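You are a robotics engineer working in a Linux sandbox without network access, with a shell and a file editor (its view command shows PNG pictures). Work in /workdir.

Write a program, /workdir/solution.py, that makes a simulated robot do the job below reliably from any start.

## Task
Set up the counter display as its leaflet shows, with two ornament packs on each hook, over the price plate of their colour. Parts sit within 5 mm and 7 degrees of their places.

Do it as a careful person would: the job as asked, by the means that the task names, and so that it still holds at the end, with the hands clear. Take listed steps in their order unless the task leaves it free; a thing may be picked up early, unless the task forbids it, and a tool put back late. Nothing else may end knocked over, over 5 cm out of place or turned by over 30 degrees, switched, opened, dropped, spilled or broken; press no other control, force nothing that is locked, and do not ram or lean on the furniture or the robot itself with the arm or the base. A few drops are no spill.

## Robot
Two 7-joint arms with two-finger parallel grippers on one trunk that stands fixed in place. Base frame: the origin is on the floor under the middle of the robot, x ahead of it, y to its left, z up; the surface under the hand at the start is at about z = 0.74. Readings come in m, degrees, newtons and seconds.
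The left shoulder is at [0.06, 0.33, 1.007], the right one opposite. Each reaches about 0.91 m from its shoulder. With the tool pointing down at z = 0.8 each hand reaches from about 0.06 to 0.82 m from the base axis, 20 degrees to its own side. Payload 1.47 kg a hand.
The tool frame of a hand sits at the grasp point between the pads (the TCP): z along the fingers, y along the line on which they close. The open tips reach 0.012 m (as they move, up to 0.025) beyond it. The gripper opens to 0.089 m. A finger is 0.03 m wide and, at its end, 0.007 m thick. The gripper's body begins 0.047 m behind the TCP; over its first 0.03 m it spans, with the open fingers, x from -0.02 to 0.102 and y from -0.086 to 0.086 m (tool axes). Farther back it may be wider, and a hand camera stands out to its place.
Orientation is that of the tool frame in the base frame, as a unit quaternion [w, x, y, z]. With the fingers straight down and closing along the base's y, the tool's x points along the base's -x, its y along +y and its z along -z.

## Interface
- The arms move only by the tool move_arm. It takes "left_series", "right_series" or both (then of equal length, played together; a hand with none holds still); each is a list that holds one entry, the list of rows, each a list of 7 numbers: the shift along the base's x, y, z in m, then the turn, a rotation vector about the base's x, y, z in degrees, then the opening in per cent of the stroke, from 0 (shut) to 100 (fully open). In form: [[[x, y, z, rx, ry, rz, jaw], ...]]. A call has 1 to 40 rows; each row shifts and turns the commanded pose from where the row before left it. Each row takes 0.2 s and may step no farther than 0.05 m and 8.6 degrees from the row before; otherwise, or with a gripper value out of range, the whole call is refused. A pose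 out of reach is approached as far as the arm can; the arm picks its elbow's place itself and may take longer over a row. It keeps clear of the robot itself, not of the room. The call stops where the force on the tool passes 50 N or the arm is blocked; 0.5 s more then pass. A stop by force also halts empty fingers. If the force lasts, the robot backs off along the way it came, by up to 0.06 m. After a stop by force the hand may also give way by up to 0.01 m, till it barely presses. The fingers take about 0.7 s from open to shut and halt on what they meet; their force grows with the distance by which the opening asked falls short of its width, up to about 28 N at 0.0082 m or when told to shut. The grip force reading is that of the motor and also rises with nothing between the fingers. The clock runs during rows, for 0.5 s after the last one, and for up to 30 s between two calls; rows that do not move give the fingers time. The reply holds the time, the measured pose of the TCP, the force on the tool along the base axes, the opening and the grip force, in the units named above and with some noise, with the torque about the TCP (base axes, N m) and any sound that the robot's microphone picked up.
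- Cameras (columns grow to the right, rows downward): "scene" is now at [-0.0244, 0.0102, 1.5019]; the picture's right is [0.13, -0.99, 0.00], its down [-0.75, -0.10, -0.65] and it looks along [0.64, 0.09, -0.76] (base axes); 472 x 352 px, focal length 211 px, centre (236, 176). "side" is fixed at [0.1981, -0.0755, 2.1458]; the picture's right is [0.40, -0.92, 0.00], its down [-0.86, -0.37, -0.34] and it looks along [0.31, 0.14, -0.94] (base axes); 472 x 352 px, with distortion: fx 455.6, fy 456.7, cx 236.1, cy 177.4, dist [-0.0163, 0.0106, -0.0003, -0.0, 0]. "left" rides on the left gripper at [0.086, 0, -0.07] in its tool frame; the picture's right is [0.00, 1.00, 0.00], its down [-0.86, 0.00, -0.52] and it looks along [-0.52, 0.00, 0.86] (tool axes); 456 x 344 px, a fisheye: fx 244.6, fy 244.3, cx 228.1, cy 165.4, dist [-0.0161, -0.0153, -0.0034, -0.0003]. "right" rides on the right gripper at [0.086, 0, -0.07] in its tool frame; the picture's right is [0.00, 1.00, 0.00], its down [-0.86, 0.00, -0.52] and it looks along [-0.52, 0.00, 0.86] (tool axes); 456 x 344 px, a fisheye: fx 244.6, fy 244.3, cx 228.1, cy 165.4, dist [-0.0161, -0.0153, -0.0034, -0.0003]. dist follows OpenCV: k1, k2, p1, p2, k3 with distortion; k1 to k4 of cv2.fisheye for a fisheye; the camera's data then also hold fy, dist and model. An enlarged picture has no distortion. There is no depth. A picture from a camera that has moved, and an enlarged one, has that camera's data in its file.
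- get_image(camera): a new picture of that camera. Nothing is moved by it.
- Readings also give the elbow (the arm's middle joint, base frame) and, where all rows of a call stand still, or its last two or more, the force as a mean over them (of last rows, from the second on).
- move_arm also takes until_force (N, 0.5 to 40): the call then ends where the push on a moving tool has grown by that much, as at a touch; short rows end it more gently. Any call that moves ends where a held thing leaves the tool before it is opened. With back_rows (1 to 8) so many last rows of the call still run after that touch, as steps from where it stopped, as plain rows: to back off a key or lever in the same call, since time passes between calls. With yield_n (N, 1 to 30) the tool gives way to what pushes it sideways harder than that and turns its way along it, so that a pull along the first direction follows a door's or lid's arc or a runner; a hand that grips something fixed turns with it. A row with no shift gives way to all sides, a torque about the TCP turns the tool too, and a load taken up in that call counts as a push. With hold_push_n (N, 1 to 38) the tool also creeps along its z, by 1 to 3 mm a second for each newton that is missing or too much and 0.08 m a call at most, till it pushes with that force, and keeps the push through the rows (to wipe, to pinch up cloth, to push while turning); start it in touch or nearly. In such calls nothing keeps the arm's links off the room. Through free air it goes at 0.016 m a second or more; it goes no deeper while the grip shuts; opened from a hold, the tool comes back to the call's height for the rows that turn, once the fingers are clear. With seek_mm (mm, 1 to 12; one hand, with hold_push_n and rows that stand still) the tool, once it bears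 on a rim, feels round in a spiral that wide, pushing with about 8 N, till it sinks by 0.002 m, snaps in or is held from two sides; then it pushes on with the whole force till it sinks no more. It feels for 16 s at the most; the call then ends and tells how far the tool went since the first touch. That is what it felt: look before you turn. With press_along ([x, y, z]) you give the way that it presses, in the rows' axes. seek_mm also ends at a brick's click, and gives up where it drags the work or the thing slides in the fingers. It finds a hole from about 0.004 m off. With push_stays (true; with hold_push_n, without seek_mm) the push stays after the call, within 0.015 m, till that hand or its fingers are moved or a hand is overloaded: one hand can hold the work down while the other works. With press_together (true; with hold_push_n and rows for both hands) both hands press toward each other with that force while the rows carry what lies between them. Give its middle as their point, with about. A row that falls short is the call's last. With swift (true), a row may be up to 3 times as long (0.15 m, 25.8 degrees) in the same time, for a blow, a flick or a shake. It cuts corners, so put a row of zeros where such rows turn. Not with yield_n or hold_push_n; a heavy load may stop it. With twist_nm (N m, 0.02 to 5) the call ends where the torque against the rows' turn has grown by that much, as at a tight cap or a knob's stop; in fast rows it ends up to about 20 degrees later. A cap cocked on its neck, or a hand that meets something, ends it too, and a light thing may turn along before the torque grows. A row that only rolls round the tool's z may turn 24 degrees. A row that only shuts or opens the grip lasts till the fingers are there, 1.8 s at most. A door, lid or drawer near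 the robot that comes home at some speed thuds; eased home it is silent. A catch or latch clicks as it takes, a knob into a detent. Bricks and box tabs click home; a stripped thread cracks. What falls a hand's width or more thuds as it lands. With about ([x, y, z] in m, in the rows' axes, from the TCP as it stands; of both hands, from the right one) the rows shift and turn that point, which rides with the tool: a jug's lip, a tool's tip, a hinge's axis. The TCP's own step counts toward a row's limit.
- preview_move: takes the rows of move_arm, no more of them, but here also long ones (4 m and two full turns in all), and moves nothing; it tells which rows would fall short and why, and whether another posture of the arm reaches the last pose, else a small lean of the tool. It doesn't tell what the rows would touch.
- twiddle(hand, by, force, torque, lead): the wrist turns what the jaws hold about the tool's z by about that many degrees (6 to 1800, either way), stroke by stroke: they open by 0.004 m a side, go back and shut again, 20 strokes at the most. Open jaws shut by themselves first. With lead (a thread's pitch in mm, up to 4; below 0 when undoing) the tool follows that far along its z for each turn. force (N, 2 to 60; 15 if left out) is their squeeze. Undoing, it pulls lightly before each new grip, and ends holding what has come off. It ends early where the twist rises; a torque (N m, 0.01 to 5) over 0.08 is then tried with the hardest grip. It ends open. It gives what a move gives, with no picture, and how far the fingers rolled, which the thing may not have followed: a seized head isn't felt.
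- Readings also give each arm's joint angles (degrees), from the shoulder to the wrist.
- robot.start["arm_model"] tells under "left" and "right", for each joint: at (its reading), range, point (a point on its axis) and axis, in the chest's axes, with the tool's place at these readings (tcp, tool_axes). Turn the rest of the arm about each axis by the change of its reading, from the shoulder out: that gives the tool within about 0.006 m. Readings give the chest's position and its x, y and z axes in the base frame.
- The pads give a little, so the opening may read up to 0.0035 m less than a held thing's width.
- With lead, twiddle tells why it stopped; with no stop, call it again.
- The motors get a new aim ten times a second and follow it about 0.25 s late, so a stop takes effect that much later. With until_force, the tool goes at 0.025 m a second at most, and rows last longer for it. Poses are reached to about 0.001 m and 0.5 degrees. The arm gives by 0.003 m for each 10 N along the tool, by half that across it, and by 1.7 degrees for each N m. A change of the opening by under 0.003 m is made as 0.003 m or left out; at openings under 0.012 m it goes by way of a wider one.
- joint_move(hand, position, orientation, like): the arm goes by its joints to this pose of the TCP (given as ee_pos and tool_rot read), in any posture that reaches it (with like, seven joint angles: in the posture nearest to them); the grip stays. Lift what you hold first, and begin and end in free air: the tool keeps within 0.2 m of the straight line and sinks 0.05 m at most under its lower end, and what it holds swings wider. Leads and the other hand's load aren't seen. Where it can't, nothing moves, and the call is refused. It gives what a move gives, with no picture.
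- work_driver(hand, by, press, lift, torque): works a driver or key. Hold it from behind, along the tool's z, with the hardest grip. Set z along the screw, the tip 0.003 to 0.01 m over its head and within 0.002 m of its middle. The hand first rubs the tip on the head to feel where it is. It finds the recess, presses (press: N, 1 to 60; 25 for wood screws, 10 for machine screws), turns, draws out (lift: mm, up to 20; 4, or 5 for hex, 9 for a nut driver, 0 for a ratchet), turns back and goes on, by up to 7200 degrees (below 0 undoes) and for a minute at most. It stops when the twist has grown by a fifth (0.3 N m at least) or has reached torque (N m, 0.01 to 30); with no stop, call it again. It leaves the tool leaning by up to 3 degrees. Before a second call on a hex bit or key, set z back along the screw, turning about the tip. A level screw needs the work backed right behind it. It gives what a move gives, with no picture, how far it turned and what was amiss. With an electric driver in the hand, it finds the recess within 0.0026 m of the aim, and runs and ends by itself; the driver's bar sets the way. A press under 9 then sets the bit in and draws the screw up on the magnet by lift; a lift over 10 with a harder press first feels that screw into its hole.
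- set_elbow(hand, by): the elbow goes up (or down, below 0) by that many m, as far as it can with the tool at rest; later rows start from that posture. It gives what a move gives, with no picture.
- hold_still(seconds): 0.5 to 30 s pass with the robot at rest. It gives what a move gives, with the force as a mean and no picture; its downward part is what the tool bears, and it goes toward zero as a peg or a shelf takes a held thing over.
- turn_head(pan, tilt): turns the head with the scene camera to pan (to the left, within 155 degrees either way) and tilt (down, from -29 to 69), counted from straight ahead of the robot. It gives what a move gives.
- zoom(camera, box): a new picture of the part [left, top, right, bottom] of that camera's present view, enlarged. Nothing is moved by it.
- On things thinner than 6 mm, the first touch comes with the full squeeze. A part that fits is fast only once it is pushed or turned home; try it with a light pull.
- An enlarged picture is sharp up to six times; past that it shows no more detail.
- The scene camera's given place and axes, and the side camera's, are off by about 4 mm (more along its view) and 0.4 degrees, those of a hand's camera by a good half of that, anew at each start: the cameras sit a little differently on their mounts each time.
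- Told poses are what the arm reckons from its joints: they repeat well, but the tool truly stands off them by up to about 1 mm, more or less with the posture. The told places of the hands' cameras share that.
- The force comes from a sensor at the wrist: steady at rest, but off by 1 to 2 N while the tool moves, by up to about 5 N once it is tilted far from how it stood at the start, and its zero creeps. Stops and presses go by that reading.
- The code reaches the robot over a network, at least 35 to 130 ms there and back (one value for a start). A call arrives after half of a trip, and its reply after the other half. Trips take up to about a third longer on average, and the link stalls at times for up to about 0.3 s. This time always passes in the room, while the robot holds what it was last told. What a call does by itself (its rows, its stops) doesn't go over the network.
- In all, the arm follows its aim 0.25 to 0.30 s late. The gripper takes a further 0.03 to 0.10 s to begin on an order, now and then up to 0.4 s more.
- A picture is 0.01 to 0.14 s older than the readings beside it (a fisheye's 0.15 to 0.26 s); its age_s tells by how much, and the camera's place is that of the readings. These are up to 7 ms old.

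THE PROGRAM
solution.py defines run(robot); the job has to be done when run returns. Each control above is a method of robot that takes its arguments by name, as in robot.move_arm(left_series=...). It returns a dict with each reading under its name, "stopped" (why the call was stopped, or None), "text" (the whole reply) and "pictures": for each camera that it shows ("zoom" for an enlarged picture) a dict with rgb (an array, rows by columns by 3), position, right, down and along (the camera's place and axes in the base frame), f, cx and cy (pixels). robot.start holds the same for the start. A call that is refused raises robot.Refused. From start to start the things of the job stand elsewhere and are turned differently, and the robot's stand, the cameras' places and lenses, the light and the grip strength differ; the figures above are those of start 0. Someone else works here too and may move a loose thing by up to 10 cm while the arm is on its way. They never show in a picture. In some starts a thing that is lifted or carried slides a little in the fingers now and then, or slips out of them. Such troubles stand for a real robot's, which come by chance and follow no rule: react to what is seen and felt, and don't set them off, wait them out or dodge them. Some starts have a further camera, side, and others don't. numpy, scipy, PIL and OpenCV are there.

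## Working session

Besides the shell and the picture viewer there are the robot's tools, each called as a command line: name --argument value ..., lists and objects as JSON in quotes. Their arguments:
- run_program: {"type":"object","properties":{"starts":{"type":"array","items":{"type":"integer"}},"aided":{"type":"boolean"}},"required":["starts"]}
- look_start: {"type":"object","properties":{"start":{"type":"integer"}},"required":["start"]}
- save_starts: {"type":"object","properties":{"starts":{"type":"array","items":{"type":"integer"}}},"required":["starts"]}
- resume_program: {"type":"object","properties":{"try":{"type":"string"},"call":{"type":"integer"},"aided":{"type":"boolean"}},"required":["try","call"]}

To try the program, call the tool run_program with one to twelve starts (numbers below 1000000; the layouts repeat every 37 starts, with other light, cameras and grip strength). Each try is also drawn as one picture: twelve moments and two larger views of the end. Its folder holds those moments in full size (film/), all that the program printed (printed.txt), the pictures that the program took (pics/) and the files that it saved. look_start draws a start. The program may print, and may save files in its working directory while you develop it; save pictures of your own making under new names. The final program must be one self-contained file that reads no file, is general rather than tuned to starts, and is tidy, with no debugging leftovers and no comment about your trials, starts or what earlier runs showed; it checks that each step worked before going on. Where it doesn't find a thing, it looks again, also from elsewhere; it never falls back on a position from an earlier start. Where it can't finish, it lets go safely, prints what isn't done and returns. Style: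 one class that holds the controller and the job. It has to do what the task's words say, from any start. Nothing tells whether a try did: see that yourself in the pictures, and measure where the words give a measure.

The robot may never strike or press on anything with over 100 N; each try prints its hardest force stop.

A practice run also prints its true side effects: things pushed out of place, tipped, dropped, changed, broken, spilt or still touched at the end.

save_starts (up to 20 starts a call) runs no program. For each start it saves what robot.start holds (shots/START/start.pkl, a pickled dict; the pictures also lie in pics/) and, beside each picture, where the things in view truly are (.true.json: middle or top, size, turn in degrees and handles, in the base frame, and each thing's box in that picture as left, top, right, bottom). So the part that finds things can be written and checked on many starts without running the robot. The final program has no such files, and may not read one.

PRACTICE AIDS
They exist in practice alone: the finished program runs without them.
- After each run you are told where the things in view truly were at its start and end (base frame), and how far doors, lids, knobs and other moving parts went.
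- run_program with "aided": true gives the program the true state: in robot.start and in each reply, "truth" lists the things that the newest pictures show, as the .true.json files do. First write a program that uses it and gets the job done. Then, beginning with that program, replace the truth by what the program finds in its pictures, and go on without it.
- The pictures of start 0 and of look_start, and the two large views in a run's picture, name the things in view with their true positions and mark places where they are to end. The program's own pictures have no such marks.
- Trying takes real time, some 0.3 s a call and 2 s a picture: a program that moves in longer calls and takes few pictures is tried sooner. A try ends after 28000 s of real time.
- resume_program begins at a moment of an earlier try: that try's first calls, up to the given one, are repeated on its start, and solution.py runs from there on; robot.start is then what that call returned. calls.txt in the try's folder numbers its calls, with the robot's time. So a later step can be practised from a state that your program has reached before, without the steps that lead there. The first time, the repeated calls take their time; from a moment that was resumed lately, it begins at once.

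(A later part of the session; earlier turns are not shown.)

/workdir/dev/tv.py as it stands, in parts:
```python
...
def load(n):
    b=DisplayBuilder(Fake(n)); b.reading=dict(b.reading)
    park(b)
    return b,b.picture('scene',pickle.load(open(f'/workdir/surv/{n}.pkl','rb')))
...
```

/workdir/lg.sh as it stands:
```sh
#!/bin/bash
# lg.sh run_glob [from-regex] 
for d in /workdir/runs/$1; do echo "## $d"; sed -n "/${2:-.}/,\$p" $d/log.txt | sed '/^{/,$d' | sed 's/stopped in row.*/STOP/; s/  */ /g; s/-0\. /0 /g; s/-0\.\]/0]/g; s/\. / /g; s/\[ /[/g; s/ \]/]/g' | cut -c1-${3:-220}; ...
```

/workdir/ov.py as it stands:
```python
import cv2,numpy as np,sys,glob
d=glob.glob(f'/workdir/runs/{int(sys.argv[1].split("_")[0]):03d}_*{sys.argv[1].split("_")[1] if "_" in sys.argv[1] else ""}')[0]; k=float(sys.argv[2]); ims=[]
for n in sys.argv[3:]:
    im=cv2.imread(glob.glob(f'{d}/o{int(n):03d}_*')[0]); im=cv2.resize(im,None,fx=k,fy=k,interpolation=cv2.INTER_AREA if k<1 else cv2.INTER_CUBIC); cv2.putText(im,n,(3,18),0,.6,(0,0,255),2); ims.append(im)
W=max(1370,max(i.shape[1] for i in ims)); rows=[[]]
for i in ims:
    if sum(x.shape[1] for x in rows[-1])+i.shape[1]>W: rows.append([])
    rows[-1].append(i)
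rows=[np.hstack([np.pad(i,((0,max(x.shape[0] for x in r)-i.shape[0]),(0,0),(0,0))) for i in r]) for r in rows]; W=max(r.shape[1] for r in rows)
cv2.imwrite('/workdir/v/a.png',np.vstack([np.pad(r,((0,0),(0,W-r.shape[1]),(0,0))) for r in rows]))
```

View /workdir/v/a.png

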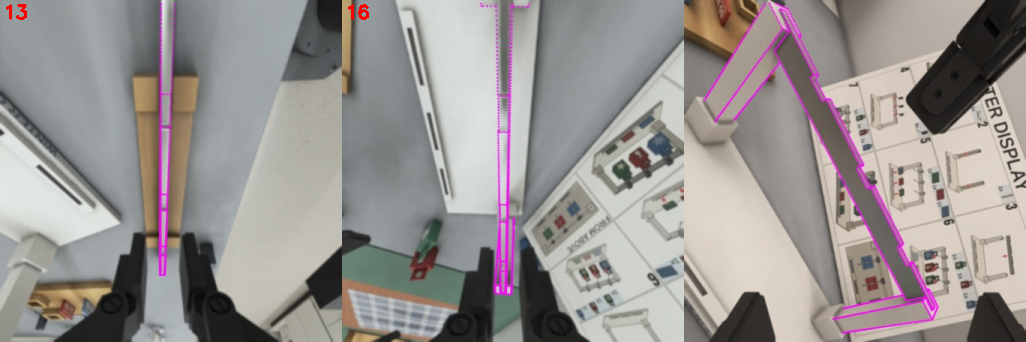

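```bash
cd /workdir; ./lg.sh 012* "bar 0" | grep STOP | awk '{printf "%s:%s ", $1,$7}'; echo; tail -19 runs/012_start0/log.txt | grep "base\|upright\|bar\|hook"; python3 /workdir/ov.py 12 1 19 17
```

```text
#123:10.25 #126:21.55 #129:9.95 #132:18.25 #135:22.25 #138:21.55 #141:9.15 #144:7.55 #147:10.05 #150:8.35 #153:6.55 #156:2.35 #186:19.2 #189:3.06 #192:19.06 #195:6.59 #198:23.66 #201:8.03 #204:6.99 #207:7.01 #210:7.49 #213:9.32 #216:3.21 #219:23.17 #222:5.3 #225:22.69 #228:8.01 #231:23.51 #234:5.94 #237:3.8 #240:8.42 #243:9 #246:11.19 #249:10.27 #252:12.67 #255:13.07 #258:3.45 
   base white None [647.8  60.5 762.7] -64.4
   upright pale -1 [629.1 194.3 826.4] -64.5
   upright pale 1 [740.6 -37.3 827. ] 115.8
   hook dark None [652.3 145.5 919.7] -64.6
   hook dark None [662.1 496.7 755. ] 81.6
   hook dark None [825.1 -82.4 755. ] 93.5
   bar None 0 [686.   77.8 891.6] -64.1
```

View /workdir/v/a.png

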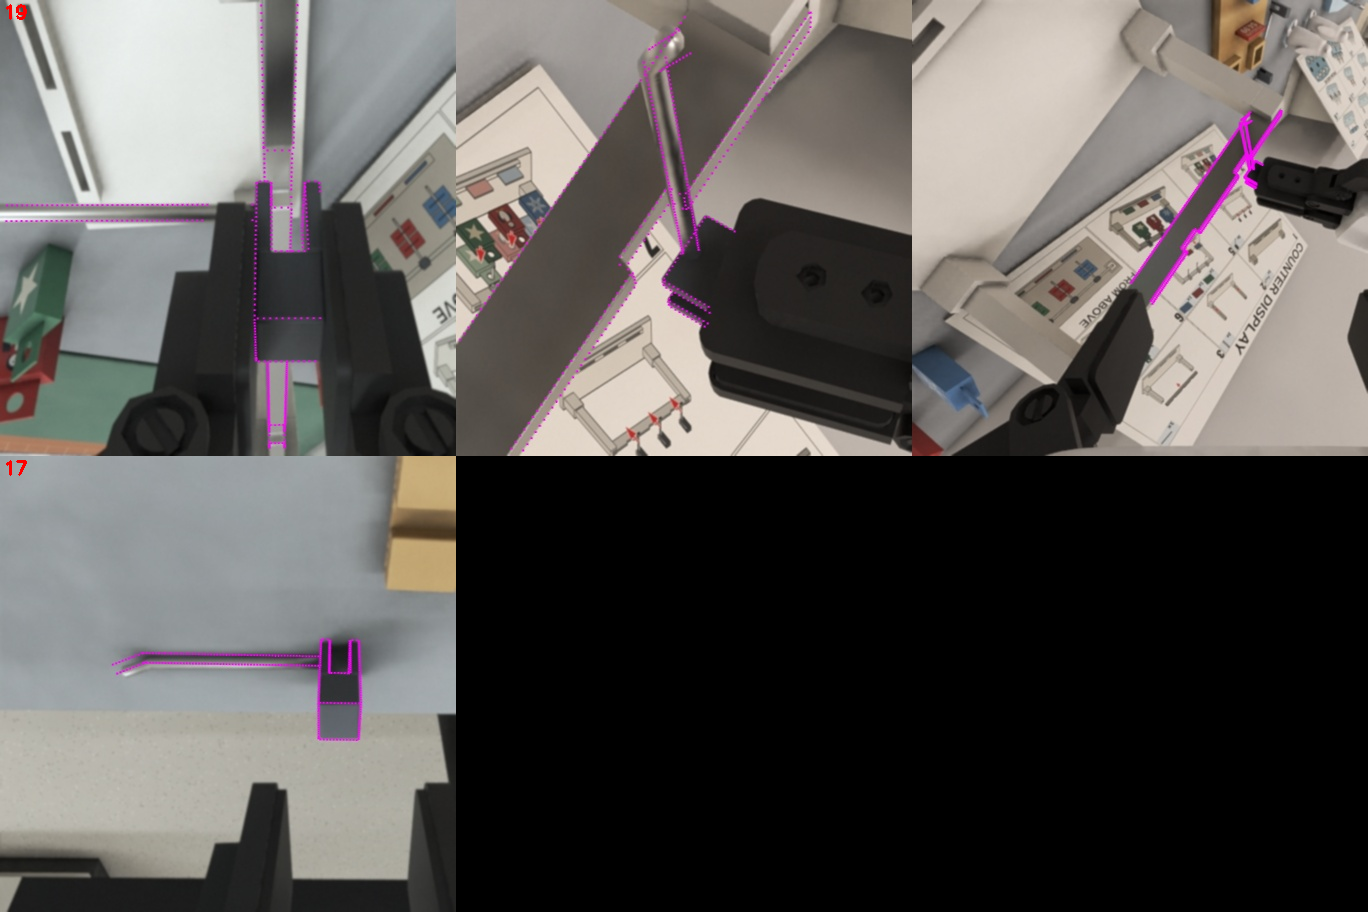

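```bash
cd /workdir; python3 - <<'E'
import pickle,cv2,numpy as np
S=pickle.load(open('runs/005_start0/shots.pkl','rb'))
def P(s): return s if isinstance(s,dict) else [x for x in s if isinstance(x,dict) and 'rgb' in x][0]
def rect(p,T,xs,zs,k):
    X,Z=np.meshgrid(np.arange(*xs,1/k),np.arange(zs[1],zs[0],-1/k)); W=T[0]+X[...,None]*T[1]+Z[...,None]*np.array([0,0,1.])-np.array(p['position'])*1000
    d=W@np.array(p['along']); u=p['cx']+p['f']*(W@np.array(p['right']))/d-.5; v=p['cy']+p['f']*(W@np.array(p['down']))/d-.5
    return cv2.remap(p['rgb'][:,:,::-1].copy(),u.astype('f4'),v.astype('f4'),cv2.INTER_CUBIC)
a=np.radians(-92); ex=np.array([np.cos(a),np.sin(a),0]); ims=[]
for i in range(25,33):
    p=P(S[i]); print(i,np.round(p['position'],2),round(p['f']))
    ims.append(rect(p,(np.array([480,122,744.]),ex),(-140,140),(8,32),5))
cv2.imwrite('v/a.png',np.vstack(ims))
E
```

```text
25 [0.26 0.12 0.93] 342
26 [0.26 0.12 0.93] 938
27 [0.26 0.12 0.93] 1074
28 [0.26 0.12 0.93] 932
29 [0.45 0.12 1.03] 342
30 [0.45 0.12 1.03] 938
31 [0.45 0.12 1.03] 1074
32 [0.45 0.12 1.03] 928
```

View /workdir/v/a.png

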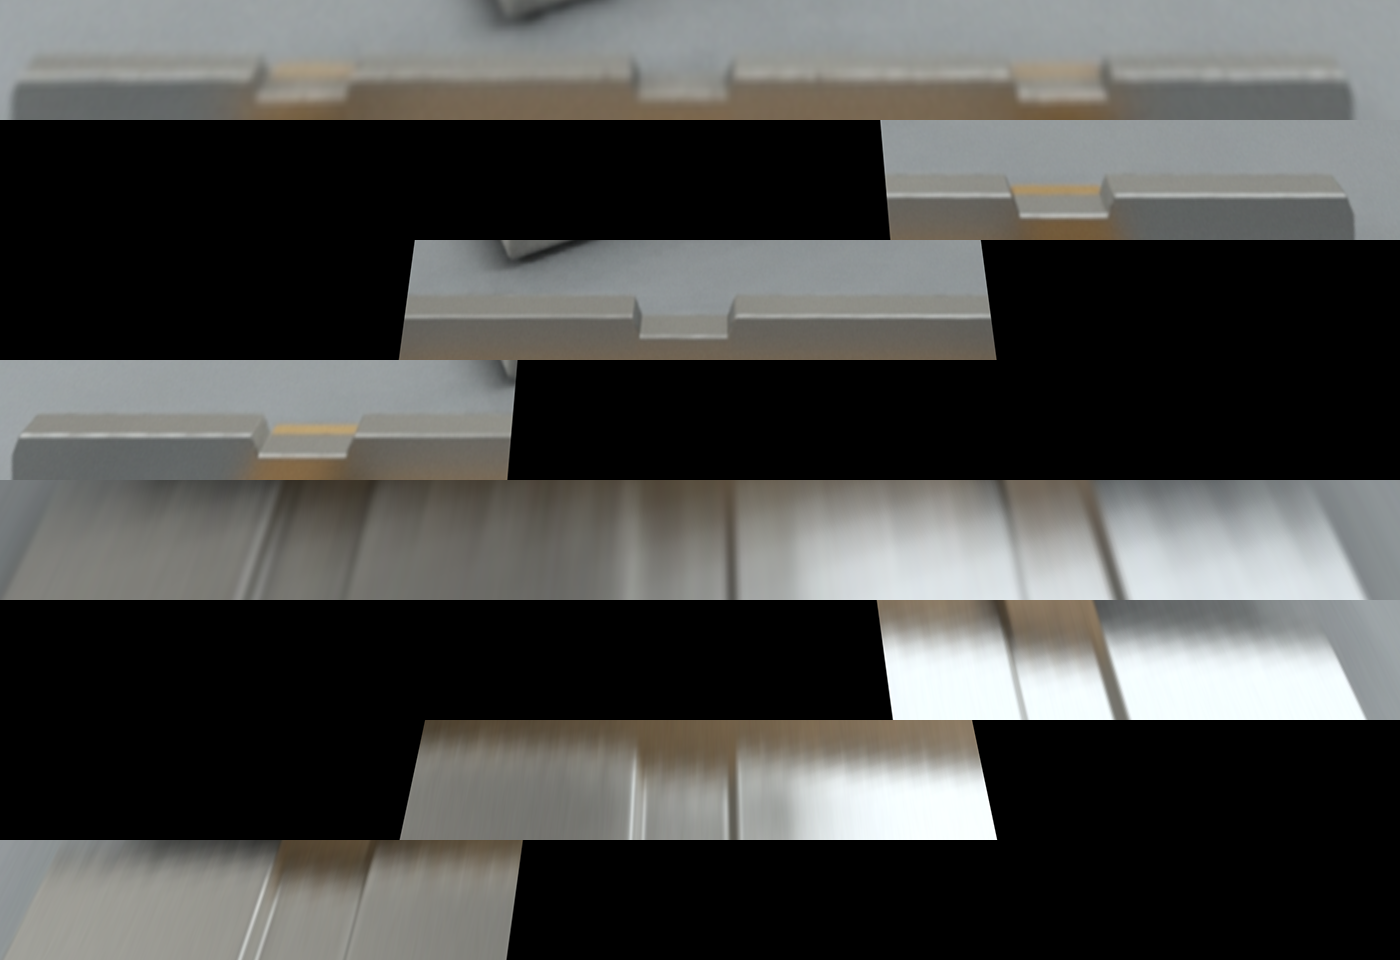

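```bash
cd /workdir; python3 - <<'E'
import cv2,numpy as np
a=cv2.imread('runs/012_start0/o019_hook.jpg')
f=lambda x,y,w,h:cv2.resize(a[y:y+h,x:x+w],(450,450),interpolation=cv2.INTER_CUBIC)
cv2.imwrite('v/a.png',np.hstack([f(210,120,150,150),f(590,185,150,150),f(1150,100,165,165)]))
E
```

```text
(no output)
```

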